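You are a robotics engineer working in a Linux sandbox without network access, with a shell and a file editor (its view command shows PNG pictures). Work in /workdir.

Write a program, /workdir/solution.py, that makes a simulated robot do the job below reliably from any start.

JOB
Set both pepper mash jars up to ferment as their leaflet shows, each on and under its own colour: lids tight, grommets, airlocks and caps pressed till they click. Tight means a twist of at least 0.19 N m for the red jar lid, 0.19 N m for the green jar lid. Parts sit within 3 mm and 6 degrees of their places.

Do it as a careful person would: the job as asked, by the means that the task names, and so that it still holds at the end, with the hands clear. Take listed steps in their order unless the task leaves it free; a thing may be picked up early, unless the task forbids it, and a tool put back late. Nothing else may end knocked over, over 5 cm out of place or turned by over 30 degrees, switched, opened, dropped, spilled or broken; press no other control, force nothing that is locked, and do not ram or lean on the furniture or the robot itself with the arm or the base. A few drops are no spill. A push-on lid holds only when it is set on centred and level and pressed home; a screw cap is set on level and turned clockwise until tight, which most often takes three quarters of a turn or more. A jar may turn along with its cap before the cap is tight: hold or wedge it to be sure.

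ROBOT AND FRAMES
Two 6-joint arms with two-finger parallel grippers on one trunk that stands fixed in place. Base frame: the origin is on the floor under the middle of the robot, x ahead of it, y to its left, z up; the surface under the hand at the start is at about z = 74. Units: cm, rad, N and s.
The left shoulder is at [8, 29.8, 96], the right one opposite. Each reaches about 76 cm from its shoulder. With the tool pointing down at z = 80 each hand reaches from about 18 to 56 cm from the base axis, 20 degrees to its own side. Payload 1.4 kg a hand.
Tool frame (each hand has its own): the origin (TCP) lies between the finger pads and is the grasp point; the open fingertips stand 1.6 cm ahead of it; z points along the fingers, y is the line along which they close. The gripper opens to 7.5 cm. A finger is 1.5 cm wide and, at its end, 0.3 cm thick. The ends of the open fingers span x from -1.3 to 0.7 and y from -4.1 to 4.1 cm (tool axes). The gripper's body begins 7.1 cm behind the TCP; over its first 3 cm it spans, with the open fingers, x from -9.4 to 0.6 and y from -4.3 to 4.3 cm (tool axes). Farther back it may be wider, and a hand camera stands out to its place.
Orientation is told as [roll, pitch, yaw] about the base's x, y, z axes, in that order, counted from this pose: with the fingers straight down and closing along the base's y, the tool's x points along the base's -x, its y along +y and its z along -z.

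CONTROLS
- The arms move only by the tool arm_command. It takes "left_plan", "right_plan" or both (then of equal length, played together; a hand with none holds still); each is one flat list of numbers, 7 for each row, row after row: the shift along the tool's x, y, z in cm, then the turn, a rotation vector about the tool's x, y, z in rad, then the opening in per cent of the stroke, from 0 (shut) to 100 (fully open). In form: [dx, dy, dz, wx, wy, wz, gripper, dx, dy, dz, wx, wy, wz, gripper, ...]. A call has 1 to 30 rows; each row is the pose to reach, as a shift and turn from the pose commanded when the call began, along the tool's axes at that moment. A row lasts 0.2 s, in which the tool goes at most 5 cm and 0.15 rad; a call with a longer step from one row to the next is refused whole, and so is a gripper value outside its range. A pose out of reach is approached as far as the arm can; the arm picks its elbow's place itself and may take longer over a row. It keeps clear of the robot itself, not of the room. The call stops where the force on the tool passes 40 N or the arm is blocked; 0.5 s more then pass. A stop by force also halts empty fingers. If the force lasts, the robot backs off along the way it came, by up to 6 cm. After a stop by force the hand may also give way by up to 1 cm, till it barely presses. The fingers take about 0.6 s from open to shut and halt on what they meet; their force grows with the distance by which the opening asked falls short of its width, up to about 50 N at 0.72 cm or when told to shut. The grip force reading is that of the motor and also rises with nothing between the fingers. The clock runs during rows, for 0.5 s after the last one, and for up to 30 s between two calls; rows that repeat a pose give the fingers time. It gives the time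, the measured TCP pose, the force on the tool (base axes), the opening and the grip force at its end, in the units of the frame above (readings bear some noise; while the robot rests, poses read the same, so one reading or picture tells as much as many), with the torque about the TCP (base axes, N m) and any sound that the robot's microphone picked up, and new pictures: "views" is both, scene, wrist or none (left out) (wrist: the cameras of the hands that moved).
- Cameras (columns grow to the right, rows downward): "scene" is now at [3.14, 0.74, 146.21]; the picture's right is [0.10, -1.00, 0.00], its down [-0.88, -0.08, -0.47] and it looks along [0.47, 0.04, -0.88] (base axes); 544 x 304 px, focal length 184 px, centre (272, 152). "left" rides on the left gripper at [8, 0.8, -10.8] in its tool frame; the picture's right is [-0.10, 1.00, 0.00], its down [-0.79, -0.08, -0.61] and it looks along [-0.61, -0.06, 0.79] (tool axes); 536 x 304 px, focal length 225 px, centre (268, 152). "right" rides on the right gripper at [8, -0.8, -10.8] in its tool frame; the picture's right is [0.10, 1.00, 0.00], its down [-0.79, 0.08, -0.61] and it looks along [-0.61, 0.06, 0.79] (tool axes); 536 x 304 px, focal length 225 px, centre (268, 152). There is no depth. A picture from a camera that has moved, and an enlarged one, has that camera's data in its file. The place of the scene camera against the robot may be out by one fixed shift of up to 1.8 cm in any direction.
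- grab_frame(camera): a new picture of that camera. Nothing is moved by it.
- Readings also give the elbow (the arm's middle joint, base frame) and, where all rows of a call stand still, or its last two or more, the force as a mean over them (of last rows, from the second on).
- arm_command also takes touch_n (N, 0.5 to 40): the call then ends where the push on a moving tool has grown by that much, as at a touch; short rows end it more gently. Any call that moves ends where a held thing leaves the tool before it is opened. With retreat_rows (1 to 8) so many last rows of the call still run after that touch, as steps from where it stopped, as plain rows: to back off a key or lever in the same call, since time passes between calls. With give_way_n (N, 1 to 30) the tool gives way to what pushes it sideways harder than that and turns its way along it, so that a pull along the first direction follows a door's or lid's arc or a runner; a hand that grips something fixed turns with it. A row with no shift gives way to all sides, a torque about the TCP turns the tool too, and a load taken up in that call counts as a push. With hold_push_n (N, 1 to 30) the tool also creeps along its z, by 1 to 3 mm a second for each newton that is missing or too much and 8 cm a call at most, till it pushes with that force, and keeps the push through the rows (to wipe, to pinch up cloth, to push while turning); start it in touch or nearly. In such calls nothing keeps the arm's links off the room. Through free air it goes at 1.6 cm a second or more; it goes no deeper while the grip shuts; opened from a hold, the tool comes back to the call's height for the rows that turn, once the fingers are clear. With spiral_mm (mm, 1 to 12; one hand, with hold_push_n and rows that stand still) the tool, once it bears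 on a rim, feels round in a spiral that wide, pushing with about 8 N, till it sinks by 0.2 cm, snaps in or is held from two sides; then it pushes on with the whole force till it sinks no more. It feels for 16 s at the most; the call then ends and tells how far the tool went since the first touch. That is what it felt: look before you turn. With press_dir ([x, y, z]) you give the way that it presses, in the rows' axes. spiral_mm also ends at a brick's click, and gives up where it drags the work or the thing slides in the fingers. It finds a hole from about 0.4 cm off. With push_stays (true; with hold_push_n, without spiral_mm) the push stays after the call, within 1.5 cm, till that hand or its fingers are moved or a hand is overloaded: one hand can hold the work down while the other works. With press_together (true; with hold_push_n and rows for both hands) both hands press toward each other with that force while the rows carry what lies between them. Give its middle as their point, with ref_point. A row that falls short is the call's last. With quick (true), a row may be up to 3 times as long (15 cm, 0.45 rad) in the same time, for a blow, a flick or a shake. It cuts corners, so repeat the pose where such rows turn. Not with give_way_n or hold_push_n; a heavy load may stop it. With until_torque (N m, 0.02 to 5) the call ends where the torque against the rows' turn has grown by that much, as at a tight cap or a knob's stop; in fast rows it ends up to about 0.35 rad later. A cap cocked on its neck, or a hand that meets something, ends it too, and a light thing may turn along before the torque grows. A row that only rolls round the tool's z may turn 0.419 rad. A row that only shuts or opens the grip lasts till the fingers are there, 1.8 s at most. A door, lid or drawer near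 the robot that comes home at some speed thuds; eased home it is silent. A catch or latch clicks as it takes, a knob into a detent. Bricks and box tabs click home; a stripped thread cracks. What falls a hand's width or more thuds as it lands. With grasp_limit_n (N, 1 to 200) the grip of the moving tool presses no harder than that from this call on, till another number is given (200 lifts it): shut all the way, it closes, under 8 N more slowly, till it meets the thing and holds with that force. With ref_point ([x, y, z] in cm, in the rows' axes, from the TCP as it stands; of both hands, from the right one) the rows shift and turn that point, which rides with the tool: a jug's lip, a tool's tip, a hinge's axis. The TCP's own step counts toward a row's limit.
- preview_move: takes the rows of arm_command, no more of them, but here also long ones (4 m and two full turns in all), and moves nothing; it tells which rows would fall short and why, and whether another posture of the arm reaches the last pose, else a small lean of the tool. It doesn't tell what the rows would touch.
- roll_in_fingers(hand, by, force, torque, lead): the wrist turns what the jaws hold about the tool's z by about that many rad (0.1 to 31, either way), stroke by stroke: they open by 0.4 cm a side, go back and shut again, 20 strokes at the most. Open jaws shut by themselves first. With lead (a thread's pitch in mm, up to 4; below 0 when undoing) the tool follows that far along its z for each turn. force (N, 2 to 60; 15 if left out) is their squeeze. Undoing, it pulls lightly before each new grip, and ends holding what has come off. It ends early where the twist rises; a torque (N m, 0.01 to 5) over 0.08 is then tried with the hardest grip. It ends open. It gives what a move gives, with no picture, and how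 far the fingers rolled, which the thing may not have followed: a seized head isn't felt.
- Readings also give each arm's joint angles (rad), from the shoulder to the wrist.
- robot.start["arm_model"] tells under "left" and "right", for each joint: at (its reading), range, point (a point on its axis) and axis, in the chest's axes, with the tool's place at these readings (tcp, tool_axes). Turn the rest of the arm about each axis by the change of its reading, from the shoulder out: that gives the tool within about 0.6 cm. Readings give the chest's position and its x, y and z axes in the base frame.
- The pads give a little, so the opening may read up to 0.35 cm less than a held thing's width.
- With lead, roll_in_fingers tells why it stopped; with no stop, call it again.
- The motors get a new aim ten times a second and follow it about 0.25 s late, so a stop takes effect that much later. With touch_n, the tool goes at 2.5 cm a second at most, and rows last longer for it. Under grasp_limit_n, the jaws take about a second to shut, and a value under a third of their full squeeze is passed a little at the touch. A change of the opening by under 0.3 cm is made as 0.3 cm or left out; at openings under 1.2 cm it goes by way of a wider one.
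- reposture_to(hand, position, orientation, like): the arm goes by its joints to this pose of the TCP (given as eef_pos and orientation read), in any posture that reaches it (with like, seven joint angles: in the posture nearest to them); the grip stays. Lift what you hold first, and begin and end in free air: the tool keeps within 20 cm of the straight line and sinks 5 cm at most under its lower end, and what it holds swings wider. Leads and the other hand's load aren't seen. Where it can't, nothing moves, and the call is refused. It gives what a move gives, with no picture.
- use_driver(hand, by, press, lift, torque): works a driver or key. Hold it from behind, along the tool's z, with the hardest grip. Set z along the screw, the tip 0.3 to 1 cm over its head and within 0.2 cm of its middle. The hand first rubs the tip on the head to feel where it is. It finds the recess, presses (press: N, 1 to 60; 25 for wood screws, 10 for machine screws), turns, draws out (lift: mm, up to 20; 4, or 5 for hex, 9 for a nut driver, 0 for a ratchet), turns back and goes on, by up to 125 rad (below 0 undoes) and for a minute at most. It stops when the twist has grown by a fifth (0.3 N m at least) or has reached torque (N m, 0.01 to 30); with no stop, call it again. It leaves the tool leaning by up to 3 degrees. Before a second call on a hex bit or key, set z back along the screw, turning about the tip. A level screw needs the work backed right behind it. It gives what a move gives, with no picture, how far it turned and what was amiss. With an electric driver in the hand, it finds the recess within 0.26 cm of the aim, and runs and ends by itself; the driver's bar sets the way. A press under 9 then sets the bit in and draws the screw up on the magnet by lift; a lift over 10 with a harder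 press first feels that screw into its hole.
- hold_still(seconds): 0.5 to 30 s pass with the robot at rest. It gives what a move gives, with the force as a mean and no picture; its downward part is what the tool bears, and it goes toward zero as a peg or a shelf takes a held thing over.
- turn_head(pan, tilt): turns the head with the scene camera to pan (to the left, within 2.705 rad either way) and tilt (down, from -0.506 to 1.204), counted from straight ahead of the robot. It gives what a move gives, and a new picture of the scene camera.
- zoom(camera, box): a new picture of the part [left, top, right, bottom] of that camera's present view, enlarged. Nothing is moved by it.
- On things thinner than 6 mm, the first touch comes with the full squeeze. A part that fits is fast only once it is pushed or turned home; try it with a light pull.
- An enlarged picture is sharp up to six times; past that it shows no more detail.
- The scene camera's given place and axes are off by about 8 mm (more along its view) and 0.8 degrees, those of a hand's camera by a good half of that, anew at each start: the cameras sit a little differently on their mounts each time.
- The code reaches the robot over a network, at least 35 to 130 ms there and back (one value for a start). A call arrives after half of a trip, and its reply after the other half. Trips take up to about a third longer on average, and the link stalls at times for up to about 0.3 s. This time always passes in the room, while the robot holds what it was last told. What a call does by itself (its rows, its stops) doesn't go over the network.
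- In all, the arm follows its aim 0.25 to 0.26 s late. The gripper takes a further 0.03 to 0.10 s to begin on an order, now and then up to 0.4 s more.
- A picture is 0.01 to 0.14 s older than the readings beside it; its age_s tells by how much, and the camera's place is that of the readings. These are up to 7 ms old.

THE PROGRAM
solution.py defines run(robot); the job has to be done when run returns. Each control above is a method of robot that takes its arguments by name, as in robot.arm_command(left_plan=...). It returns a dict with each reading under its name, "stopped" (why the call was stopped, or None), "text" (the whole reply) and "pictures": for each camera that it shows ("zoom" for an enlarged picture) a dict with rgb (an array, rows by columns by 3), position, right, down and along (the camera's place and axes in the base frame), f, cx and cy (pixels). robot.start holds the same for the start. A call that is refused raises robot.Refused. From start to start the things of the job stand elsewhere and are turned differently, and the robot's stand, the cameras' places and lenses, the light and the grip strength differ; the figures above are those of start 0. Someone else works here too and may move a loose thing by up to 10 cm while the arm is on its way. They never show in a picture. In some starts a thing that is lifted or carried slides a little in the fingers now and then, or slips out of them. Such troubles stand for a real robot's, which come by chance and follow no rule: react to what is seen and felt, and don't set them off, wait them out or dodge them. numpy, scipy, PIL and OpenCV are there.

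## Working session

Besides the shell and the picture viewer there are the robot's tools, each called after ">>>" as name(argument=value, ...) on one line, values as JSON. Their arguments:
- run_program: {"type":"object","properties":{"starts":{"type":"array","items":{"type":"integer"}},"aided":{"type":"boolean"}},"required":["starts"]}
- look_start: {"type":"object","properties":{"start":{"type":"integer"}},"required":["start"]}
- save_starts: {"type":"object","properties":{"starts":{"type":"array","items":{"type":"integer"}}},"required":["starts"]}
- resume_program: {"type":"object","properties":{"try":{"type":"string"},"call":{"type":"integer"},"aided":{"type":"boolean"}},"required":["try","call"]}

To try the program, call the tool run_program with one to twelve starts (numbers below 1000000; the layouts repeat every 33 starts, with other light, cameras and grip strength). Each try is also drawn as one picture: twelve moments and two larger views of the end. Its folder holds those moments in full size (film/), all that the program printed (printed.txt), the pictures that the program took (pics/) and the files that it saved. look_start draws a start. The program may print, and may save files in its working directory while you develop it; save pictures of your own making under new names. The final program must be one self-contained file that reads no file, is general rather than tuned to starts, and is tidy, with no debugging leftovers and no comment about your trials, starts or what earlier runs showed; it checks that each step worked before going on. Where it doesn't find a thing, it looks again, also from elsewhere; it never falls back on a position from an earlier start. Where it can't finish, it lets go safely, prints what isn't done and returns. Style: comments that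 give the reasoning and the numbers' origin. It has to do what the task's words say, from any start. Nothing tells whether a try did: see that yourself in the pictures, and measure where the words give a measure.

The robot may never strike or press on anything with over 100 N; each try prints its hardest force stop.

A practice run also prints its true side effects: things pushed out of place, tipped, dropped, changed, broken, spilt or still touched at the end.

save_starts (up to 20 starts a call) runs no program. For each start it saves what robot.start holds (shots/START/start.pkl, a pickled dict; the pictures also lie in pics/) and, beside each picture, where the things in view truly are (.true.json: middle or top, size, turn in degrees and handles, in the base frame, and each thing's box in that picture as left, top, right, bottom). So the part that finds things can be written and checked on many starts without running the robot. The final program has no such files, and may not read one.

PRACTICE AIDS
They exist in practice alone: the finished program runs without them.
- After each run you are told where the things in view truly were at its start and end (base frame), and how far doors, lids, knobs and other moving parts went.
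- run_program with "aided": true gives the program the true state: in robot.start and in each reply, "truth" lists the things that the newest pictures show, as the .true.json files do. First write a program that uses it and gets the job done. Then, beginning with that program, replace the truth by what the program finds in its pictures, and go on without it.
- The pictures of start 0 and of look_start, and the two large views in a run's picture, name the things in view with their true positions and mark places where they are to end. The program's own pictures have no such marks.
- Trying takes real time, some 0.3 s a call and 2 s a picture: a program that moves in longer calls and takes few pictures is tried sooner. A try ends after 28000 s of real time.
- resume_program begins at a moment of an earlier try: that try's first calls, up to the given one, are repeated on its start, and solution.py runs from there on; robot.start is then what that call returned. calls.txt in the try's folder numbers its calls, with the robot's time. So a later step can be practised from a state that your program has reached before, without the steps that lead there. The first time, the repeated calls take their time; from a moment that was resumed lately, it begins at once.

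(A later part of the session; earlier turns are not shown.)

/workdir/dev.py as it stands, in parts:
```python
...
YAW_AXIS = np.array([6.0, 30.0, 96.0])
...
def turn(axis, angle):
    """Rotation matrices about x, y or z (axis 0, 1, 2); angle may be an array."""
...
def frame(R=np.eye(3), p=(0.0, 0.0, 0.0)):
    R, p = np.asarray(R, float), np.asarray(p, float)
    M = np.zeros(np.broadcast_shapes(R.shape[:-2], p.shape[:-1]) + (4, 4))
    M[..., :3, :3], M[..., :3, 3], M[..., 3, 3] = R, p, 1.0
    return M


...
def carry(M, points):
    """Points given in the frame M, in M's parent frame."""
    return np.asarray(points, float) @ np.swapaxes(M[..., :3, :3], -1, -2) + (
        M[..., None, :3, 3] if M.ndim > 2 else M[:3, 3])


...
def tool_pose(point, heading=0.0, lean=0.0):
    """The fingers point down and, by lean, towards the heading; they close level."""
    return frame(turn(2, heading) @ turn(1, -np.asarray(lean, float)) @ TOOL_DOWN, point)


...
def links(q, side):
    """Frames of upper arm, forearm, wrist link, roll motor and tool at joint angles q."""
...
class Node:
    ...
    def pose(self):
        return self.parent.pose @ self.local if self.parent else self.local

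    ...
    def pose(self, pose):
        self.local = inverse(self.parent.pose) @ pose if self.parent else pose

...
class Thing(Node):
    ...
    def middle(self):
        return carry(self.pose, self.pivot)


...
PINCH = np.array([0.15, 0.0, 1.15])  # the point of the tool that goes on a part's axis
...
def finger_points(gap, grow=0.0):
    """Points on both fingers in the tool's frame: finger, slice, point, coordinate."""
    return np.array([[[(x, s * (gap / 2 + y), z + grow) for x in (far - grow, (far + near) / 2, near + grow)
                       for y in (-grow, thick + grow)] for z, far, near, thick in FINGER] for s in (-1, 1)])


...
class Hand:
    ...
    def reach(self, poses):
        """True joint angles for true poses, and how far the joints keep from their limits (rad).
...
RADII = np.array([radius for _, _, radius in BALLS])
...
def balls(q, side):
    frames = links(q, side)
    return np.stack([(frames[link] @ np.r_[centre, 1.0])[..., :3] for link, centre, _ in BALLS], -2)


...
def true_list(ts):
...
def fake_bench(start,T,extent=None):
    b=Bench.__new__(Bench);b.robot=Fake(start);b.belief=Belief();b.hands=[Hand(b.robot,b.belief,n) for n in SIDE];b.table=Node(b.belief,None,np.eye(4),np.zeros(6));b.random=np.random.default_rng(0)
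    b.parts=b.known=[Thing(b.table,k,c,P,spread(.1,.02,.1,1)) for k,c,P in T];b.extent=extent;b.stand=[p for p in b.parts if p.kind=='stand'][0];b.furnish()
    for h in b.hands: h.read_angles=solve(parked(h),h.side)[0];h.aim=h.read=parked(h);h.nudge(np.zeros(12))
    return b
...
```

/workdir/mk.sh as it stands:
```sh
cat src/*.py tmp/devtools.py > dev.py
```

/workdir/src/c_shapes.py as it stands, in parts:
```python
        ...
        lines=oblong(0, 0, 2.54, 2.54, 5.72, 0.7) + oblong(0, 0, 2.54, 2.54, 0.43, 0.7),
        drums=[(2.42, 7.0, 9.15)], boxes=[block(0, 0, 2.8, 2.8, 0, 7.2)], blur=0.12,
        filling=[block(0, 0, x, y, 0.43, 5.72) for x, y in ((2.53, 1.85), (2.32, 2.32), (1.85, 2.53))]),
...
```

```bash
cd /workdir && cat src/h_bench.py
```

```text
# ---------------------------------------------------------------------------
# The bench: what stands where, how to look at it, and how to get about without touching it
# ---------------------------------------------------------------------------

# Balls that stand for an arm, by pictures of it: link (see links()), centre and radius.
BALLS = ([(0, (0, 0, z), 4.8) for z in (11, 17, 22)] + [(1, (0, 0, 0), 5.8)]
         + [(1, (-1, 0, z), 4.8) for z in (6, 11, 16, 21)] + [(2, (0, 0, 0), 4.6)]
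         + [(2, (x, 0, WRIST_LINK), 3.8) for x in (0, -4, -7.5)]
         + [(4, (-HAND_CRANK, 0, z), 3.3) for z in (-11, -14)]
         + [(4, (x, y, -8.2), 1.9) for x in (-7.9, -4.4, -0.9) for y in (-3, 0, 3)]
         + [(4, (x, 0, -12.3), 1.2) for x in (1, 3.5, 6)] + [(4, (8.7, 0, -11.7), 2.4)])
RADII = np.array([radius for _, _, radius in BALLS])
FAR = 4.0  # distances are of no interest beyond this
# What the robot keeps its hands away from, as preview_move tells, seen from an arm's yaw axis:
# the plate that the arms stand on, and the arm's own foot.
BODY = Shape(drums=[(8.0, 60, 106)], boxes=[np.array([(-40, -72, 60), (12, 12, 86)])])

PARTS = ([("stand", None), ("rack", None), ("rack", None)]
         + [(kind, colour) for kind in ("lid", "cap", "jar", "grommet", "airlock") for colour in ("red", "green")]
         + [("weight", None), ("weight", None), ("bell", None), ("bell", None)])  # the surest finds first


def balls(q, side):
    frames = links(q, side)
    return np.stack([(frames[link] @ np.r_[centre, 1.0])[..., :3] for link, centre, _ in BALLS], -2)


def parked(hand):
    """High and to the side, where an arm hides nothing from the scene camera and its own camera sees the stand."""
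    return tool_pose((24, 32 * hand.side - 1, 111), -0.2 * hand.side, np.radians(36))


class Bench:
    def __init__(self, robot):
        self.robot, self.belief = robot, Belief()
        self.hands = [Hand(robot, self.belief, name) for name in SIDE]
        # The scene camera's error along the table is booked on the table and all that is on it.
        self.table = Node(self.belief, None, np.eye(4), spread(0.9, 0, 0, 0.7))
        self.parts = [Thing(self.table, kind, colour, np.eye(4), np.zeros(6)) for kind, colour in PARTS]
        self.stand, self.known = self.parts[0], []
        self.random = np.random.default_rng(0)
        for hand in self.hands:
            fit([self.view(hand, hand.picture)], hand.fingers, [])
            hand.glide(parked(hand), speed=15)
        picture = robot.turn_head(pan=0.13, tilt=0.98)["pictures"]["scene"]
        self.camera = Node(self.belief, self.table, camera_pose(picture), spread(0.01, 0.8, 0.7, 0.01))
        self.overview = View(picture, self.camera)
        self.extent = table_extent(self.overview)
        self.explore()

    def furnish(self):
        """A wall runs along the table's left and far edges, and a fridge stands at its right."""
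        (near, right), (far, left) = self.extent
        SHAPES["top"] = Shape(boxes=[np.array([(near, right, 0), (far, left, TABLE_Z)])])
        SHAPES["walls"] = Shape(boxes=np.array([[(-99, left + 0.5, 0), (199, 199, 199)], [(far, -199, 0), (199, 199, 199)],
                                                [(near - 6, -199, 0), (199, right - 2.5, 87)]]))
        SHAPES["plate"] = Shape(boxes=[np.array([(-30, -42, 80), (16, 42, 89)])])  # hides near things from the hands
        self.top, self.walls, self.plate = (Thing(self.table, kind, None, self.table.pose, np.zeros(6))
                                            for kind in ("top", "walls", "plate"))
        self.to_come = [Thing(self.stand, "finished jar", None, self.stand.pose @ shift(x, POCKET_Y), np.zeros(6))
                        for x in (-POCKET_X, POCKET_X)]

    @contextmanager
    def imagine(self, more=(), less=()):
        """For planning with things that are not there yet, or without some that are."""
        known = self.known
        self.known = [thing for thing in known if thing not in less] + list(more)
        try:
            yield
        finally:
            self.known = known

    def loose(self, part):
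        return part.parent is self.table

    def stack(self, thing):
        """The thing, all that it stands on and, but for the stand, all that is fitted to these."""
        under = self.stack(thing.parent) if isinstance(thing.parent, Thing) else []
        return under + [part for part in self.known if part.parent is thing and (thing.kind != "stand")] + [thing]

    def other(self, hand):
        return self.hands[hand is self.hands[0]]

    def make_way(self, worker=None):
        for hand in self.hands:
            if hand is not worker:
                self.travel(hand, parked(hand))
                if hand.opening > 2 and not hand.held:
                    hand.grip(1.5)  # open fingers would hide the stand from its camera

    def enlarged_scene(self):
        """The table in a picture that is pieced together from fourfold enlargements."""
        low, high = self.extent
        pixels = self.overview.project(lattice(np.r_[low, TABLE_Z], np.r_[high, TABLE_Z + 9]))
        size = np.array([self.overview.width, self.overview.height])
        tile = size // 4
        counts = np.minimum(np.ceil(np.ptp(pixels, axis=0) / tile).astype(int), 4)
        corner = np.clip((pixels.min(0) + pixels.max(0) - counts * tile) // 2, 0, size - counts * tile).astype(int)
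        return View(stitch([self.robot.zoom(camera="scene", box=np.r_[at, at + tile].tolist())["pictures"]["zoom"]
                            for at in corner + tile * np.array(list(np.ndindex(*counts)))]), self.camera)

    def explore(self):
        """Finds everything for the first time."""
        view = self.enlarged_scene()
        pose = find_leaflet(view, tints(view, *self.extent), self.extent)
        leaflet = [] if pose is None else [Thing(self.table, "leaflet", None, pose, spread(0.7, 0.1, 1.0, 1.0))]
        self.known += leaflet
        self.find(view, self.missing())
        fit([view], leaflet, self.known)
        self.extent = table_extent(view)
        self.furnish()
        self.look_round()

    def survey(self):
        """Checks that all things are still in their places and looks for the missing ones, also from elsewhere."""
        self.make_way()
        view = self.enlarged_scene()
        for kinds in (("stand", "jar"), SHAPES):  # a tall thing that was moved may now hide a small one
            suspects = [part for part in self.parts if part.kind in kinds and self.loose(part)]
            for part in suspects:
                self.belief.loosen(part, spread(0.3, 0, 0, 3))
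            for part, shares in fit([view], self.landmarks(), self.known).items():
                if part in suspects and shares.max() < 0.45:
                    self.known.remove(part)
            self.find(view, {part: FOUND for part in suspects if part not in self.known})
        if self.missing():
            self.look_round()

    def missing(self):
        """The parts that aren't known, each with the score that a find has to beat."""
        return {part: FOUND for part in self.parts if part not in self.known}

    def find(self, view, wanted):
        tint, found = tints(view, *self.extent), []
        for part in wanted:
            others, poses = [thing for thing in self.known if thing is not part], resting_poses(part.kind)
            if any(thing.rides_on(part) for thing in others):  # jars may hide the labels that tell the stand's ends apart
                poses = poses[poses[:, :2, 0] @ part.pose[:2, 0] > 0]
            score, pose = locate(view, tint, self.extent, part, others, poses)
            if score > wanted[part]:
                part.put(self.table, pose, spread(0.5, 0.02, 0.2, 5))
                self.known, wanted[part] = others + [part], score
                found.append(part)
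        fit([view], found, self.known)

    def view(self, hand, picture):
        """A view through a hand's camera, with that gripper and the other arm masked."""
        other, bare = self.other(hand), View(picture, hand.camera)
        covers = sum(hand.finger_hulls(), [carry(hand.pose, lattice((-10, -6.5, -7.5), (1.6, 6.5, -6.2)))])
        near_finger = other.finger_hulls()[int(carry(inverse(other.pose), bare.eye)[1] > 0)]
        arm = balls(other.angles, other.side)[:, None] + RADII[:, None, None] * unit(lattice(-np.ones(3), np.ones(3)))
        return View(picture, hand.camera, covers + [hull for hull in near_finger + list(arm) if bare.depth(hull).min() > 3])

    def snapshot(self, hand):
        return self.view(hand, self.robot.grab_frame(camera=hand.name)["pictures"][hand.name])

    def landmarks(self):
        """The printed lines of the leaflet would be mistaken for its edges."""
        return [thing for thing in self.known if thing.kind != "leaflet"]

    def look_round(self):
        """Takes the whole table in with each hand's camera, which also sees what hides from the head.

        Pictures in three postures tell the errors of the joints from those of the table's place.
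        """
        wanted = self.missing()
        for hand in self.hands:
            self.make_way(hand)
            hand.opening = FULL_GAP
            for pose in (tool_pose((30, 5 + 17 * hand.side, 96), -0.3 * hand.side, 0.15),
                         tool_pose((40, 3 + 12 * hand.side, 97), -0.4 * hand.side, 0.45), parked(hand)):
                with suppress(Trouble):  # where there is no room, the other postures have to do
                    self.travel(hand, pose)
                view = self.snapshot(hand)
                fit([view], self.landmarks() + hand.fingers, self.known + [self.plate])
                self.find(view, wanted)

    def close_up(self, hand, focus):
        """An enlarged picture round the things."""
        sketch = View(hand.picture, hand.camera)
        pixels = sketch.project(np.concatenate([carry(thing.pose, thing.shape.skin()) for thing in focus]))
        size = np.array([sketch.width, sketch.height])
        border = sketch.scale(focus[0]) * (0.8 + 2 * focus[0].doubt(hand))
        box = np.rint(size * np.clip(((np.ptp(pixels, axis=0) + 2 * border) / size).max(), 1 / 6, 0.7))
        corner = np.clip((pixels.min(0) + pixels.max(0) - box) // 2, 0, size - box)
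        reply = self.robot.zoom(camera=hand.name, box=np.r_[corner, corner + box].astype(int).tolist())
        return self.view(hand, reply["pictures"]["zoom"])

    def look(self, hand, part, *host, wide=False):
        """One camera tells depth only to 3 mm or so, so that of the parked hand looks on from the side.

        Gives for each thing the best share of its edges that a picture has met.
        """
        views, onlooker = [self.close_up(hand, (part, *host))], self.other(hand)
        sketch = View(onlooker.picture, onlooker.camera)
        if sketch.inside(sketch.project(part.middle)):
            # What counts in its picture is how the things stand to each other, not where they are.
            self.belief.loosen(onlooker, np.r_[np.zeros(6), SLACK / 2])
            views.append(self.close_up(onlooker, (part, *host)))
        around = [self.snapshot(hand)] if wide else []
        fingers = hand.fingers if hand.gap > 7.4 else []
        focus = set(sum((self.stack(thing) for thing in (part, *host)), fingers))
        sunk = [thing for thing in self.known if thing.kind == "weight" and thing is not part and not self.loose(thing)]

        def read():
            met = fit(views + around, self.landmarks() + fingers, self.known + [self.plate], focus)
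            return sum(shares.sum() for thing, shares in met.items() if thing in focus and thing not in sunk), met, self.belief.state()

        # Now and then something has shifted by more than the filter allows for. So the pictures
        # are read once more with wide doubts, and this counts if it meets clearly more edges.
        prior, narrow = self.belief.state(), read()
        self.belief.restore(prior)
        self.belief.loosen(hand, np.r_[np.zeros(6), 2 * SLACK])
        for thing in self.known:
            if thing is hand.held or thing in sunk:
                self.belief.loosen(thing, 1.5 * SLIDE if thing is hand.held else spread(0.25, 0.05, 0, 0))
            elif thing in focus and self.loose(thing):
                self.belief.loosen(thing, spread(0.3, 0, 0, 2))
        score, met, state = read()
        if score < narrow[0] + 0.1:
            score, met, state = narrow
        self.belief.restore(state)
        if hand.held in met and met[hand.held].max() < 0.5 and follow_slide(views, hand.held):
            met = read()[1]
        return {thing: shares.max() for thing, shares in met.items()}

    def shows_mash(self, hand, jar):
        """Other edges may pass for the faint ones of glass, so a jar's place must also have the tint of its mash."""
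        view = self.snapshot(hand)
        points = carry(jar.pose, lattice(*block(0, 0, 1.8, 1.8, 1.5, 5.0)))
        pixels = view.project(points)[None]
        shown = view.inside(pixels) & (view.sample(pixels, view.covered) == 0)
        shown &= ~np.any([hidden(points, view.eye, other) for other in self.known + [self.plate] if other is not jar], 0)
        unlike = view.sample(pixels, likeness(view, tints(view, *self.extent), jar.name)) < 0.15
        return np.count_nonzero(shown & unlike) < 6

    def clearance(self, hand, q, gap, spare=()):
        """For each set of joint angles the least distance between the arm and anything else.

        The fingers and what they hold may touch the things to spare.
        """
        tips = finger_points(gap).reshape(-1, 3)
        if hand.held:
            tips = np.r_[tips, carry(hand.held.local, hand.held.shape.skin())]
        arm = balls(q, hand.side)
        points = np.concatenate([arm, carry(forward(q, hand.side), tips)], 1)
        radii = np.r_[RADII, np.zeros(len(tips))]
        other = self.other(hand)
        theirs = np.r_[balls(other.angles, other.side), [other.pose[:3, 3] - 2 * other.pose[:3, 2]]]
        apart = cdist(arm.reshape(-1, 3), theirs) - np.r_[RADII, 6.0]
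        least = np.minimum((apart.min(1).reshape(len(q), -1) - RADII).min(1) - 1.5, FAR)
        as_read = (balls(q - hand.error[:6], hand.side) * [1, hand.side, 1] - YAW_AXIS * [1, 1, 0])[:, 8:]
        least = np.minimum(least, (BODY.distance(as_read) - RADII[8:]).min(1))
        for thing in self.known + [self.top, self.walls]:
            if thing is not hand.held:
                count = len(RADII) if thing in spare else len(radii)
                rows, columns = np.nonzero(cdist(points[:, :count].reshape(-1, 3), [thing.middle]).reshape(len(q), -1)
                                           < radii[:count] + thing.shape.size + FAR)
                distance = thing.shape.distance(carry(inverse(thing.pose), points[rows, columns])) - radii[columns]
                np.minimum.at(least, rows, distance)
        return least

    def detours(self, hand, start, goal):
        """Ways to the goal as lists of poses: straight, up and over, and then by chance."""
        yield [goal]
        shoulder = YAW_AXIS * [1, hand.side, 1]

        def moved(pose, height, back):
            towards = unit((shoulder - pose[:3, 3]) * [1, 1, 0])
            return frame(p=back * towards + max(height - pose[2, 3], 0) * UP) @ pose

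        for height in range(80, 110, 4):
            for leave, arrive in ((0, 0), (0, 7), (7, 0), (7, 7), (15, 15)):
                yield [moved(start, height, leave), moved(goal, height, arrive), goal]
        lean = np.arccos(np.clip(-start[2, 2], -1, 1))
        for _ in range(300):
            bearing, radius = self.random.uniform(-1.2, 0.4) * hand.side, self.random.uniform(22, 50)
            point = shoulder + (radius * np.cos(bearing), radius * np.sin(bearing), self.random.uniform(-10, 14))
            via = tool_pose(point, bearing + self.random.uniform(-0.4, 0.4), lean if hand.load else self.random.uniform(0.2, 1.0))
            height, back = self.random.uniform(76, 98), self.random.uniform(0, 8)
            yield [moved(start, height, back), via, moved(goal, height, back), goal]

    def travel(self, hand, goal, spare=()):
        """Goes to the goal with room to spare, and the slower the less room there is."""
        start = hand.pose
        if np.linalg.norm(offset_from(goal, start, np.zeros(3)) * [1, 1, 1, 22, 22, 22]) < 1.2:
            return
        gap = max(hand.gap, hand.opening)
        ends, limits = hand.reach(np.array([start, goal]))
        room_at_ends = self.clearance(hand, ends, gap, spare)
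        if limits[1] < 0 or room_at_ends[1] < -0.2:
            raise Trouble(f"no room for the {hand.name} hand")
        for wish in (2.5, 1.2):
            for corners in self.detours(hand, start, goal):
                legs = [np.linalg.norm(offset_from(b, a, np.zeros(3)) * [1, 1, 1, 22, 22, 22]) for a, b in zip([start] + corners, corners)]
                poses = np.concatenate([between(a, b, np.linspace(0, 1, int(leg) + 2)[1:])
                                        for a, b, leg in zip([start] + corners, corners, legs)])
                q, margin = hand.reach(poses)
                if margin.min() < min(0.06, limits.min() - 0.01):
                    continue
                way = np.concatenate([sum(legs[:i]) + np.linspace(0, leg, int(leg) + 2)[1:] for i, leg in enumerate(legs)])
                room = self.clearance(hand, q, gap, spare)
                needed = np.minimum(room_at_ends[0] + 0.12 * way, room_at_ends[1] + 0.12 * (way[-1] - way)) - 0.25
                if (room > np.minimum(needed, wish)).all():
                    to_corner = np.abs(way[:, None] - np.cumsum([0] + legs)).min(1)
                    speed = np.minimum(np.minimum(5 + 5 * np.maximum(room, 0), 5 + 3 * to_corner), 14 if hand.load else 21)
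                    clock = np.cumsum(np.diff(np.r_[0, way]) / speed)
                    ticks = np.linspace(0, clock[-1], int(clock[-1] / 0.2) + 2)[1:]
                    q = np.r_[[hand.angles], q]
                    hand.follow(np.stack([np.interp(ticks, np.r_[0, clock], angle) for angle in q.T], 1))
                    if np.abs(hand.angles - q[-1]).max() > 0.05:
                        hand.stay()
                        raise Trouble(f"the {hand.name} hand has fallen short")
                    return
        raise Trouble(f"no free way for the {hand.name} hand")
```

```bash
cd /workdir && sed -i 's/boxes=\[block(0, 0, 2.8, 2.8, 0, 7.2)\], blur=0.12,/boxes=[block(0, 0, 2.8, 2.8, 0, 7.2)], blur=0.04,/' src/c_shapes.py && sh mk.sh && cat src/b_kin.py && cat tmp/devtools.py && ls runs | tail -30 && ls shots | tr '\n' ' '
```

```text
# ---------------------------------------------------------------------------
# Rigid poses and the arm's kinematics (cm, rad; poses are 4 x 4 matrices)
# ---------------------------------------------------------------------------

SIDE = {"left": 1, "right": -1}
TOOL_DOWN = np.diag([-1.0, 1.0, -1.0])  # the tool's axes at orientation [0, 0, 0]
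UP = np.array([0.0, 0.0, 1.0])

# Link lengths and joint ranges, from robot.start["arm_model"]. The third of the
# seven joints that are read is a dummy and is left out everywhere.
YAW_AXIS = np.array([6.0, 30.0, 96.0])
SHOULDER_OUT, UPPER_ARM, FOREARM, ELBOW_STRAIGHT = 2.0, 26.41, 25.22, 0.24
WRIST_LINK, HAND_LENGTH, HAND_CRANK = 7.40, 16.63, 4.40
JOINT_LOW = np.array([-2.58, -1.53, ELBOW_STRAIGHT, -1.536, 0.035, -2.06])
JOINT_HIGH = np.array([3.01, 2.05, 3.05, 1.536, 3.10, 2.06])


def turn(axis, angle):
    """Rotation matrices about x, y or z (axis 0, 1, 2); angle may be an array."""
    angle = np.asarray(angle, float)
    i, j = (axis + 1) % 3, (axis + 2) % 3
    R = np.zeros(angle.shape + (3, 3))
    R[..., axis, axis] = 1.0
    R[..., i, i] = R[..., j, j] = np.cos(angle)
    R[..., j, i] = np.sin(angle)
    R[..., i, j] = -np.sin(angle)
    return R


def frame(R=np.eye(3), p=(0.0, 0.0, 0.0)):
    R, p = np.asarray(R, float), np.asarray(p, float)
    M = np.zeros(np.broadcast_shapes(R.shape[:-2], p.shape[:-1]) + (4, 4))
    M[..., :3, :3], M[..., :3, 3], M[..., 3, 3] = R, p, 1.0
    return M


def shift(x=0.0, y=0.0, z=0.0):
    return frame(p=(x, y, z))


def inverse(M):
    Rt = np.swapaxes(M[..., :3, :3], -1, -2)
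    return frame(Rt, -(Rt @ M[..., :3, 3:])[..., 0])


def carry(M, points):
    """Points given in the frame M, in M's parent frame."""
    return np.asarray(points, float) @ np.swapaxes(M[..., :3, :3], -1, -2) + (
        M[..., None, :3, 3] if M.ndim > 2 else M[:3, 3])


def rotvec(R):
    return Rotation.from_matrix(R).as_rotvec()


def rotmat(vector):
    return Rotation.from_rotvec(vector).as_matrix()


def unit(v):
    return v / np.maximum(np.linalg.norm(v, axis=-1, keepdims=True), 1e-9)


def wrap(angle, period=2 * np.pi):
    return (angle + period / 2) % period - period / 2


def tool_pose(point, heading=0.0, lean=0.0):
    """The fingers point down and, by lean, towards the heading; they close level."""
    return frame(turn(2, heading) @ turn(1, -np.asarray(lean, float)) @ TOOL_DOWN, point)


def between(A, B, share):
    """Poses on the straight way from A to B."""
    share = np.asarray(share, float)[:, None]
    return frame(A[:3, :3] @ rotmat(share * rotvec(A[:3, :3].T @ B[:3, :3])),
                 A[:3, 3] + share * (B[:3, 3] - A[:3, 3]))


def links(q, side):
    """Frames of upper arm, forearm, wrist link, roll motor and tool at joint angles q."""
    q = np.asarray(q, float)
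    yaw = turn(2, -side * q[..., 0])
    upper = yaw @ turn(1, q[..., 1])
    fore = yaw @ turn(1, q[..., 1] + q[..., 2] - ELBOW_STRAIGHT)
    wrist = yaw @ turn(1, q[..., 1] + q[..., 2] + q[..., 3])
    motor = wrist @ turn(0, -side * (q[..., 4] - np.pi / 2))
    tool = motor @ turn(2, -side * q[..., 5])
    p0 = YAW_AXIS * [1, side, 1] + SHOULDER_OUT * yaw[..., 0]
    p1 = p0 + UPPER_ARM * upper[..., 2]
    p2 = p1 + FOREARM * fore[..., 2]
    p3 = p2 + WRIST_LINK * wrist[..., 2]
    p4 = p3 + HAND_CRANK * tool[..., 0] + HAND_LENGTH * tool[..., 2]
    return [frame(*f) for f in ((upper, p0), (fore, p1), (wrist, p2), (motor, p3), (tool, p4))]


def forward(q, side):
    return links(q, side)[-1]


def solve(M, side):
    """Joint angles (elbow up) for tool poses M, and how far they keep from their limits.

    The margin is in rad; below zero the pose is out of reach.
    """
    R = M[..., :3, :3]
    v = M[..., :3, 3] - HAND_CRANK * R[..., 0] - HAND_LENGTH * R[..., 2] - YAW_AXIS * [1, side, 1]
    azimuth = np.arctan2(v[..., 1], v[..., 0])
    R = turn(2, -azimuth) @ R
    pitch = np.arctan2(R[..., 0, 2], R[..., 2, 2])
    pitch = wrap(pitch - 2.4) + 2.4
    sideways = -np.arcsin(np.clip(R[..., 1, 2], -1, 1))
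    roll = np.arctan2(R[..., 1, 0], R[..., 1, 1])
    out = np.hypot(v[..., 0], v[..., 1]) - SHOULDER_OUT - WRIST_LINK * np.sin(pitch)
    rise = v[..., 2] - WRIST_LINK * np.cos(pitch)
    cosine = (out ** 2 + rise ** 2 - UPPER_ARM ** 2 - FOREARM ** 2) / (2 * UPPER_ARM * FOREARM)
    bend = np.arccos(np.clip(cosine, -1, 1))
    shoulder = np.arctan2(out, rise) - np.arctan2(FOREARM * np.sin(bend), UPPER_ARM + FOREARM * np.cos(bend))
    elbow = bend + ELBOW_STRAIGHT
    q = np.stack([-side * azimuth, shoulder, elbow, pitch - shoulder - elbow,
                  np.pi / 2 - side * sideways, -side * roll], -1)
    margin = np.minimum(q - JOINT_LOW, JOINT_HIGH - q).min(-1)
    return q, np.where(cosine > 1, 1 - cosine, margin)


def jacobian(q, side):
    """Columns: the shift at the base's origin and the turn that each joint gives the tool."""
    upper, fore, wrist, motor, _ = links(q, side)
    axes = np.stack([np.broadcast_to(-side * UP, upper[..., :3, 1].shape), upper[..., :3, 1], fore[..., :3, 1],
                     wrist[..., :3, 1], -side * wrist[..., :3, 0], -side * motor[..., :3, 2]], -2)
    points = np.stack([np.broadcast_to(YAW_AXIS * [1, side, 1], upper[..., :3, 3].shape)]
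                      + [link[..., :3, 3] for link in (upper, fore, wrist, motor, motor)], -2)
    return np.swapaxes(np.concatenate([np.cross(points, axes), axes], -1), -1, -2)


def torques(q, side, point, force):
    """Joint torques (N m) with which the tool exerts a force at one of its points."""
    place = (forward(q, side) @ np.r_[point, 1.0])[..., :3]
    wrench = np.concatenate([np.broadcast_to(force, place.shape), np.cross(place, force)], -1)
    return (wrench[..., None, :] @ jacobian(q, side))[..., 0, :] / 100
import pickle,time,os
from PIL import Image,ImageDraw
np.set_printoptions(precision=2,suppress=True,linewidth=200)
KIND={'jar stand':'stand','airlock rack':'rack','jar lid':'lid','grommet':'grommet','airlock cap':'cap','airlock bell':'bell','glass weight':'weight','mash jar':'jar','airlock':'airlock','airlock leaflet':'leaflet'}
def true_list(ts):
    out=[]
    for t in ts:
        n=t['name'];col=None
        for c in ('red','green','white'):
            if n.startswith(c+' '): n=n[len(c)+1:];col=c if c!='white' else None
        k=KIND[n];R=turn(2,np.radians(t['yaw']))
        if k=='leaflet':
            R=turn(2,np.radians(wrap(t['yaw']+90,180)));P=frame(R@turn(1,np.radians(30)),np.r_[t['centre'][:2],74]-R[:,0]*9.65)
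        elif t['tilt']>45:
            R=R@turn(1,-np.pi/2);P=frame(R,np.array(t['centre'])-R@SHAPES[k].middle)
        else: P=frame(R,[t['centre'][0],t['centre'][1],t['foot_top_z'][0]])
        out.append((k,col,P))
    return out
def draw(view,things,scale=2,gam=0.6,others=None):
    im=Image.fromarray((255*(view.rgb/255.)**gam).astype(np.uint8)).resize((int(view.width*scale),int(view.height*scale)),Image.BICUBIC);d=ImageDraw.Draw(im)
    for t in things:
        l,_=visible_edges(view,t,things if others is None else others,6/view.scale(t))
        for u in (view.project(carry(t.pose,l))+0.5)*scale: d.ellipse([u[0]-1,u[1]-1,u[0]+.5,u[1]+.5],fill='yellow')
    for c in cv2.findContours(view.covered,cv2.RETR_LIST,cv2.CHAIN_APPROX_SIMPLE)[0]:
        if len(c)>2: d.polygon([tuple(u) for u in (c[:,0]+.5)*scale],outline='cyan')
    return im
def TP(p,yaw=0,tilt=0): return tool_pose(p,np.radians(yaw),np.radians(tilt))
class Fake:
    def __init__(s,start): s.start=start
def fake_bench(start,T,extent=None):
    b=Bench.__new__(Bench);b.robot=Fake(start);b.belief=Belief();b.hands=[Hand(b.robot,b.belief,n) for n in SIDE];b.table=Node(b.belief,None,np.eye(4),np.zeros(6));b.random=np.random.default_rng(0)
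    b.parts=b.known=[Thing(b.table,k,c,P,spread(.1,.02,.1,1)) for k,c,P in T];b.extent=extent;b.stand=[p for p in b.parts if p.kind=='stand'][0];b.furnish()
    for h in b.hands: h.read_angles=solve(parked(h),h.side)[0];h.aim=h.read=parked(h);h.nudge(np.zeros(12))
    return b
LOGF=[None]
def log(*a):
    if LOGF[0] is None: LOGF[0]=open('log.txt','w')
    print(*[round(float(x),2) if isinstance(x,(float,np.floating)) else x for x in a],file=LOGF[0],flush=True)
class Spy:
    """Wraps the robot: keeps the newest truth, logs unusual lines."""
    def __init__(s,robot):
        s.r=robot;s.Refused=robot.Refused;s.start=robot.start;s.last=robot.start;s.clock=0;s.calls=0;s.now=[];SPY[0]=s
        import sys,types
        m=sys.modules['dev']=types.ModuleType('dev');m.__dict__.update(globals())
        for v in globals().values():
            if isinstance(v,type) and v.__module__==Spy.__init__.__globals__['__name__']: v.__module__='dev'
    def __reduce_ex__(s,p): return (Fake,(None,))
    def __getattr__(s,n):
        f=getattr(s.r,n)
        def g(**k):
            r=f(**k);s.calls+=1
            if 'clock' in r: s.last=r;s.clock=r['clock']
            if isinstance(r.get('truth'),list): s.now=r['truth']
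            if r.get('heard'): log('   [%.0f] heard'%s.clock,r['heard'])
            if r.get('stopped'): log('   [%.0f] STOP'%s.clock,r['stopped'])
            return r
        return g
SPY=[None]
def truth_of(thing,now=None):
    c=[]
    for t in now or getattr(SPY[0],'now',[]):
        n=t['name'];col=None
        for x in ('red','green','white'):
            if n.startswith(x+' '): n=n[len(x)+1:];col=x if x!='white' else None
        if KIND[n]==thing.kind and col==thing.colour: c.append(t)
    return min(c,key=lambda t:np.linalg.norm(t['centre']-thing.middle)) if c else None
_fit=fit;NV=[0];ONCE=[0]
def fit(views,things,scenery,focus=None):
    if not SPY[0] or ONCE[0]>1: return _fit(views,things,scenery,focus)
    ONCE[0]*=2
    import gzip
    NV[0]+=1;os.makedirs('ov',exist_ok=True);sm=[v.__dict__.pop('smooth') for v in views]
    with gzip.open('ov/%03d.pkl'%NV[0],'wb',1) as f: pickle.dump((views,things,scenery,getattr(SPY[0],'now',[])),f)
    for v,x in zip(views,sm): v.smooth=x
    m=_fit(views,things,scenery,focus)
    ims=[draw(v,[t for t in things if 'finger' not in t.kind or t.parent is v.camera.parent],1 if v.width>600 else 1.4,others=scenery) for v in [views[0]]+[v for v in views[1:2] if v.camera is not views[0].camera]]
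    o=Image.new('RGB',(sum(i.width for i in ims),ims[0].height))
    for k,i in enumerate(ims): o.paste(i,(k*ims[0].width,0))
    o.save('ov/%03d.jpg'%NV[0],quality=85)
    return m
def load_fit(run,n):
    import gzip
    views,things,scenery,now=pickle.load(gzip.open(f'runs/{run}/ov/{n:03d}.pkl'))
    for v in views: v.smooth=cv2.GaussianBlur(v.rgb.astype(np.float32),(0,0),.8)
    for t in views[0].camera.belief.members:
        if isinstance(t,Thing):
            if t.kind in SHAPES and t.kind not in ('top','walls','plate'): t.shape=SHAPES[t.kind]
    return views,things,scenery,now
_send=Hand.send
def send(s,aims,**o):
    a0,r0=solve(s.aim,s.side)[0],s.read_angles
    try: return _send(s,aims,**o)
    finally:
        if SPY[0]:
            r=SPY[0].last
            with open('moves.pkl','ab') as f: pickle.dump(dict(t=SPY[0].clock,n=NV[0],side=s.side,a0=a0,r0=r0,aims=np.array(aims),read=s.read_angles,F=r[s.name+'_contact_force'],M=r[s.name+'_moment'],held=s.held and s.held.kind,gap=s.gap,who=[f.name for f in __import__('traceback').extract_stack()[-4:-1]]),f)
Hand.send=send
def load_moves(run):
    f=open(f'runs/{run}/moves.pkl','rb');o=[]
    while f.peek(1): o.append(pickle.load(f))
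    return o
def bench_from(run,n):
    views,things,scenery,now=load_fit(run,n);b=Bench.__new__(Bench);b.belief=views[0].camera.belief;M=b.belief.members;b.random=np.random.default_rng(0)
    b.hands=[m for m in M if isinstance(m,Hand)];T=[m for m in M if isinstance(m,Thing)];b.parts=[t for t in T if (t.kind,t.colour) in PARTS];b.known=[t for t in scenery if t in b.parts or t.kind=='leaflet']
    if not any(t.kind=='top' for t in T): b.table=b.parts[0].parent;b.views=views;b.now=now;b.stand=b.parts[0];b.known=[t for t in scenery];return b
    b.top,b.walls,b.plate=[[t for t in T if t.kind==k][-1] for k in ('top','walls','plate')];b.table=b.top.parent;b.extent=b.top.shape.boxes[0][:,:2];b.views=views;b.now=now;b.stand=[p for p in b.parts if p.kind=='stand'][0];b.to_come=[t for t in T if t.kind=='finished jar'][-2:]
    return b
def part_of(b,name): return [p for p in b.parts if p.name==name]
031_start69
031_start74
031_start75
031_start76
032_start135
032_start68
032_start70
032_start71
032_start73
032_start77
032_start80
032_start81
032_start82
032_start83
032_start84
032_start85
033_start20
033_start21
033_start22
033_start23
033_start24
033_start25
034_start20
034_start22
034_start23
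034_start68
035_start22
035_start23
035_start68
035_start70
0 1 10 11 12 13 14 15 16 17 18 19 2 3 4 5 6 7 8 9 
```

```bash
cd /workdir && ls runs/033_start24 runs/033_start24/pics | head -30; cat runs/033_start24/printed.txt | head -20; ls runs/033_start24/film
```

```text
runs/033_start24:
calls.txt
film
film.png
pics
printed.txt
solution.py

runs/033_start24/pics:
000_left.json
000_left.png
000_right.json
000_right.png
000_scene.json
000_scene.png
003_scene.json
003_scene.png
004_zoom.json
004_zoom.png
005_zoom.json
005_zoom.png
006_zoom.json
006_zoom.png
007_zoom.json
007_zoom.png
011_left.json
011_left.png
013_left.json
013_left.png
016_left.json
green weight: the weight is out of reach
green weight: the weight is out of reach
green weight: the weight is out of reach
green weight: the weight is out of reach
green weight: the weight is out of reach
green weight: the weight is out of reach
Not done: the weight of the green jar
Not done: the lid of the green jar
Not done: the grommet of the green jar
Not done: the airlock of the green jar
Not done: the bell of the green jar
Not done: the cap of the green jar
00_0s.png
01_30s.png
02_58s.png
03_91s.png
04_121s.png
05_154s.png
06_199s.png
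07_257s.png
08_317s.png
09_419s.png
10_518s.png
11_619s.png
```

>>> save_starts(starts=[20,21,22,23,24,25])

```text
shots/20: start.pkl, pics/000_scene.true.json, pics/000_right.true.json, pics/000_left.true.json
shots/21: start.pkl, pics/000_scene.true.json, pics/000_right.true.json, pics/000_left.true.json
shots/22: start.pkl, pics/000_scene.true.json, pics/000_right.true.json, pics/000_left.true.json
shots/23: start.pkl, pics/000_scene.true.json, pics/000_right.true.json, pics/000_left.true.json
shots/24: start.pkl, pics/000_scene.true.json, pics/000_right.true.json, pics/000_left.true.json
shots/25: start.pkl, pics/000_scene.true.json, pics/000_right.true.json, pics/000_left.true.json
```

```bash
cd /workdir && cat > tmp/z1.py <<'EOF'
from dev import *
import json
for s in range(26):
    T=json.load(open(f'shots/{s}/pics/000_scene.true.json'))
    T=T['things'] if isinstance(T,dict) and 'things' in T else T
    o=[]
    for t in T:
        c=np.array(t['centre']);d=min(np.linalg.norm((c-YAW_AXIS*[1,sd,1])[:2]) for sd in (1,-1))
        if 'leaflet' not in t['name'] and 'rack' not in t['name']: o.append((round(d,1),t['name'],c[:2]))
    o.sort(key=lambda x:-x[0]);print(s,len(T),*['%s %s %s;'%x for x in o[:3]])
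EOF
./py tmp/z1.py
```

```text
0 16 58.4 red airlock [63.8 38.6]; 57.4 white airlock bell [59.  8.]; 57.4 green grommet [56.7  3.1];
1 16 63.5 green grommet [64.9 -6.4]; 56.7 red grommet [60.  12.8]; 50.1 green mash jar [50.3 -6.6];
2 16 62.8 white airlock bell [64.4  7. ]; 57.3 glass weight [63.3 31.1]; 56.9 green airlock [ 61.6 -17.9];
3 16 74.8 red mash jar [80.  40.8]; 63.9 white airlock bell [ 67.1 -11.3]; 61.9 red airlock [67.8 27.2];
4 16 54.7 jar stand [53.9  3.6]; 52.4 red mash jar [58.1 24. ]; 46.9 red grommet [44.1  2.6];
5 16 61.9 white airlock bell [67.8 27.1]; 55.8 red airlock [59.3 13.5]; 50.4 jar stand [49.4  4.4];
6 16 63.2 green mash jar [ 68.7 -22.1]; 56.3 red mash jar [62.2 33.5]; 48.1 jar stand [46.5  4. ];
7 16 55.6 red airlock [61.2 23.3]; 55.4 red grommet [61.4 31.5]; 50.4 green mash jar [51.1 -7.6];
8 16 63.9 red grommet [69.9 31. ]; 56.9 green airlock [ 62.9 -28.4]; 52.6 red airlock [58.6 29.7];
9 16 72.7 red airlock [78.7 30.1]; 65.5 green airlock [ 71.1 -22.8]; 59.1 jar stand [58.  -1.9];
10 15 68.0 green mash jar [ 73.8 -24.2]; 64.7 red airlock [70.7 30.7]; 59.8 jar stand [60.4  5.2];
11 16 66.3 green airlock [ 71.4 -19.2]; 63.6 green airlock cap [ 67.5 -13.7]; 60.5 jar stand [61.3  5.5];
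12 16 57.9 green mash jar [59.4 -7.7]; 47.9 jar stand [51.5 14.9]; 47.8 green airlock [46.5 -4.7];
13 16 62.2 green mash jar [ 67.7 -21.9]; 58.0 white airlock bell [ 60.7 -10.7]; 57.7 jar stand [57.9  4.7];
14 16 68.5 glass weight [ 73.2 -16.7]; 64.9 white airlock bell [70.  40.5]; 62.2 white airlock bell [64.4  8.7];
15 16 69.1 white airlock bell [ 74.2 -18.7]; 65.1 green airlock [ 71.  -26.2]; 55.9 green mash jar [ 60.  -15.5];
16 16 63.6 green airlock [ 68.9 -20.3]; 60.7 red airlock [66.5 34.4]; 59.4 jar stand [58.2  1.6];
17 16 55.2 jar stand [56.7  8.2]; 54.5 glass weight [ 58.2 -14.2]; 48.3 white airlock bell [ 52.3 -16.3];
18 16 67.8 red mash jar [73.7 32.8]; 61.1 green airlock [ 64.1 -11.1]; 61.0 glass weight [ 66.8 -24.5];
19 16 66.7 green airlock [ 70.9 -14.4]; 58.6 red airlock cap [64.1 37.4]; 57.5 green grommet [59.   7.8];
20 16 68.2 green mash jar [ 74.  -25.4]; 59.7 white airlock bell [ 65.6 -26.6]; 56.7 jar stand [58.2  7.8];
21 16 60.9 green mash jar [ 65.7 -17.8]; 59.0 red airlock [60.2  6.6]; 58.4 red airlock cap [62.5 44.6];
22 16 62.2 red mash jar [67.9 35.8]; 57.5 jar stand [58.5  6.6]; 52.0 glass weight [ 54.6 -11.5];
23 16 68.2 red airlock [74.1 33.1]; 61.4 green mash jar [ 67. -23.]; 57.9 jar stand [57.2  3. ];
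24 16 74.6 glass weight [79.5 42.8]; 66.2 green airlock [67.6 -5.8]; 57.3 green jar lid [57.  -3.8];
25 16 68.0 red mash jar [72.6 43.5]; 67.1 green mash jar [ 70.9 -13. ]; 66.1 glass weight [66.2 -2.8];
```

View /workdir/shots/24/pics/000_scene.png

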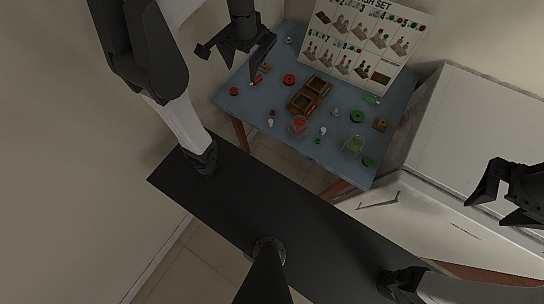

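```bash
cd /workdir && cat > tmp/z2.py <<'EOF'
from dev import *
import json
s=24
start=pickle.load(open(f'shots/{s}/start.pkl','rb'));T=json.load(open(f'shots/{s}/pics/000_scene.true.json'))
T=T['things'] if isinstance(T,dict) else T
for t in T: print(t['name'],t['centre'],t['yaw'])
b=fake_bench(start,true_list(T),np.array([[24,-26],[87.5,47.7]]))
w=max([p for p in b.parts if p.kind=='weight'],key=lambda p:p.middle[0]);h=b.hands[0]
out=np.arctan2(*(w.middle-YAW_AXIS)[1::-1])
R=[]
for roll in range(-130,131,10):
    best=(-9,)
    Y,L=np.meshgrid(np.radians(np.arange(-60,61,5)),np.radians(np.arange(20,90,2.)))
    P=tool_pose(np.zeros(3),(out+Y).ravel(),L.ravel())@frame(turn(2,np.radians(roll)))
    for H in (1.0,):
        Q=P.copy();Q[:,:3,3]=w.pose[:3,3]-Q[:,:3,:3]@PINCH
        tips=carry(Q,finger_points(2.0).reshape(-1,3));Q[:,2,3]+=74+H-tips[...,2].min(1)
        q,m=h.reach(Q);arm=balls(q,1);room=(arm[...,2]-RADII-74).min(1)
        ext=np.linalg.norm(np.array(links(q,1)[4])[:,:3,3]-Q[:,:3,3],axis=1)
        res=np.where(room>0.2,np.where(ext>0.01,-ext,np.minimum(9*(m),9)),-99);k=np.argmax(res)
        print(roll,'best spare cm %.1f'%res[k],'yaw %.0f lean %.0f'%(np.degrees(Y.ravel()[k]),np.degrees(L.ravel()[k])),'closing z %.2f'%Q[k,2,1],'q',q[k],'room %.1f'%room[k])
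EOF
./py tmp/z2.py
```

```text
jar stand [55.5, 17.6, 75.6] -5.0
red mash jar [37.6, 14.0, 78.6] -27.0
glass weight [79.5, 42.8, 75.1] 25.0
white airlock bell [35.0, 24.9, 75.5] 154.0
green mash jar [41.5, -7.3, 78.6] -180.0
glass weight [54.2, 4.7, 75.1] -17.0
white airlock bell [42.9, 5.2, 75.5] 86.0
red jar lid [58.3, 29.8, 74.9] 90.0
red grommet [39.6, 27.0, 74.8] -42.0
red airlock [49.1, 42.1, 75.7] 165.0
red airlock cap [39.8, 47.3, 74.8] -39.0
green jar lid [57.0, -3.8, 74.9] 75.0
green grommet [38.2, 4.9, 74.8] -70.0
green airlock [67.6, -5.8, 75.7] 91.0
green airlock cap [40.9, -15.2, 74.8] -123.0
airlock rack [59.0, 43.5, 75.2] -90.0
-130 best spare cm -0.0 yaw 20 lean 50 closing z -0.59 q [-0.14  1.67  0.24  0.4   1.86  2.52] room 1.1
-120 best spare cm 0.8 yaw -10 lean 66 closing z -0.79 q [-0.29  1.58  0.59 -0.16  1.31  1.97] room 0.7
-110 best spare cm 1.6 yaw -5 lean 76 closing z -0.91 q [-0.27  1.57  0.74 -0.49  1.39  1.87] room 0.3
-100 best spare cm 2.5 yaw 10 lean 76 closing z -0.96 q [-0.2   1.52  0.87 -0.57  1.72  1.78] room 0.2
-90 best spare cm 2.1 yaw 15 lean 72 closing z -0.95 q [-0.17  1.53  0.82 -0.45  1.82  1.65] room 0.5
-80 best spare cm 2.4 yaw 15 lean 80 closing z -0.97 q [-0.17  1.55  0.85 -0.65  1.83  1.44] room 0.4
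-70 best spare cm 2.4 yaw 15 lean 80 closing z -0.93 q [-0.17  1.53  0.85 -0.63  1.83  1.27] room 0.4
-60 best spare cm 1.6 yaw 15 lean 70 closing z -0.81 q [-0.17  1.5   0.74 -0.31  1.82  1.14] room 0.4
-50 best spare cm 0.4 yaw 10 lean 64 closing z -0.69 q [-0.19  1.57  0.49 -0.02  1.71  0.94] room 0.7
-40 best spare cm -0.8 yaw 10 lean 60 closing z -0.56 q [-0.18  1.65  0.24  0.21  1.71  0.78] room 0.7
-30 best spare cm -1.6 yaw 10 lean 58 closing z -0.42 q [-0.17  1.63  0.24  0.27  1.72  0.62] room 0.4
-20 best spare cm -2.5 yaw 5 lean 56 closing z -0.28 q [-0.18  1.61  0.24  0.31  1.64  0.39] room 0.2
-10 best spare cm -3.3 yaw 5 lean 54 closing z -0.14 q [-0.17  1.6   0.24  0.36  1.64  0.23] room 0.3
0 best spare cm -3.9 yaw 0 lean 52 closing z 0.00 q [-0.17  1.59  0.24  0.4   1.57  0.  ] room 0.5
10 best spare cm -3.3 yaw -5 lean 54 closing z 0.14 q [-0.18  1.6   0.24  0.36  1.5  -0.23] room 0.3
20 best spare cm -2.5 yaw -5 lean 56 closing z 0.28 q [-0.16  1.61  0.24  0.31  1.5  -0.39] room 0.2
30 best spare cm -1.6 yaw -10 lean 58 closing z 0.42 q [-0.17  1.63  0.24  0.27  1.42 -0.62] room 0.4
40 best spare cm -0.8 yaw -10 lean 60 closing z 0.56 q [-0.16  1.65  0.24  0.21  1.43 -0.78] room 0.7
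50 best spare cm 0.4 yaw -10 lean 64 closing z 0.69 q [-0.16  1.57  0.49 -0.02  1.43 -0.94] room 0.7
60 best spare cm 1.6 yaw -15 lean 70 closing z 0.81 q [-0.18  1.5   0.74 -0.31  1.32 -1.14] room 0.4
70 best spare cm 2.4 yaw -15 lean 80 closing z 0.93 q [-0.18  1.53  0.85 -0.63  1.31 -1.27] room 0.4
80 best spare cm 2.4 yaw -15 lean 80 closing z 0.97 q [-0.18  1.55  0.85 -0.65  1.31 -1.44] room 0.4
90 best spare cm 2.1 yaw -15 lean 72 closing z 0.95 q [-0.17  1.53  0.82 -0.45  1.32 -1.65] room 0.5
100 best spare cm 2.5 yaw -10 lean 76 closing z 0.96 q [-0.15  1.52  0.87 -0.57  1.43 -1.78] room 0.2
110 best spare cm 1.6 yaw 5 lean 76 closing z 0.91 q [-0.07  1.57  0.74 -0.49  1.75 -1.87] room 0.3
120 best spare cm 0.8 yaw 10 lean 66 closing z 0.79 q [-0.06  1.58  0.59 -0.16  1.84 -1.97] room 0.7
130 best spare cm -0.0 yaw -20 lean 50 closing z 0.59 q [-0.21  1.67  0.24  0.4   1.28 -2.52] room 1.1
```

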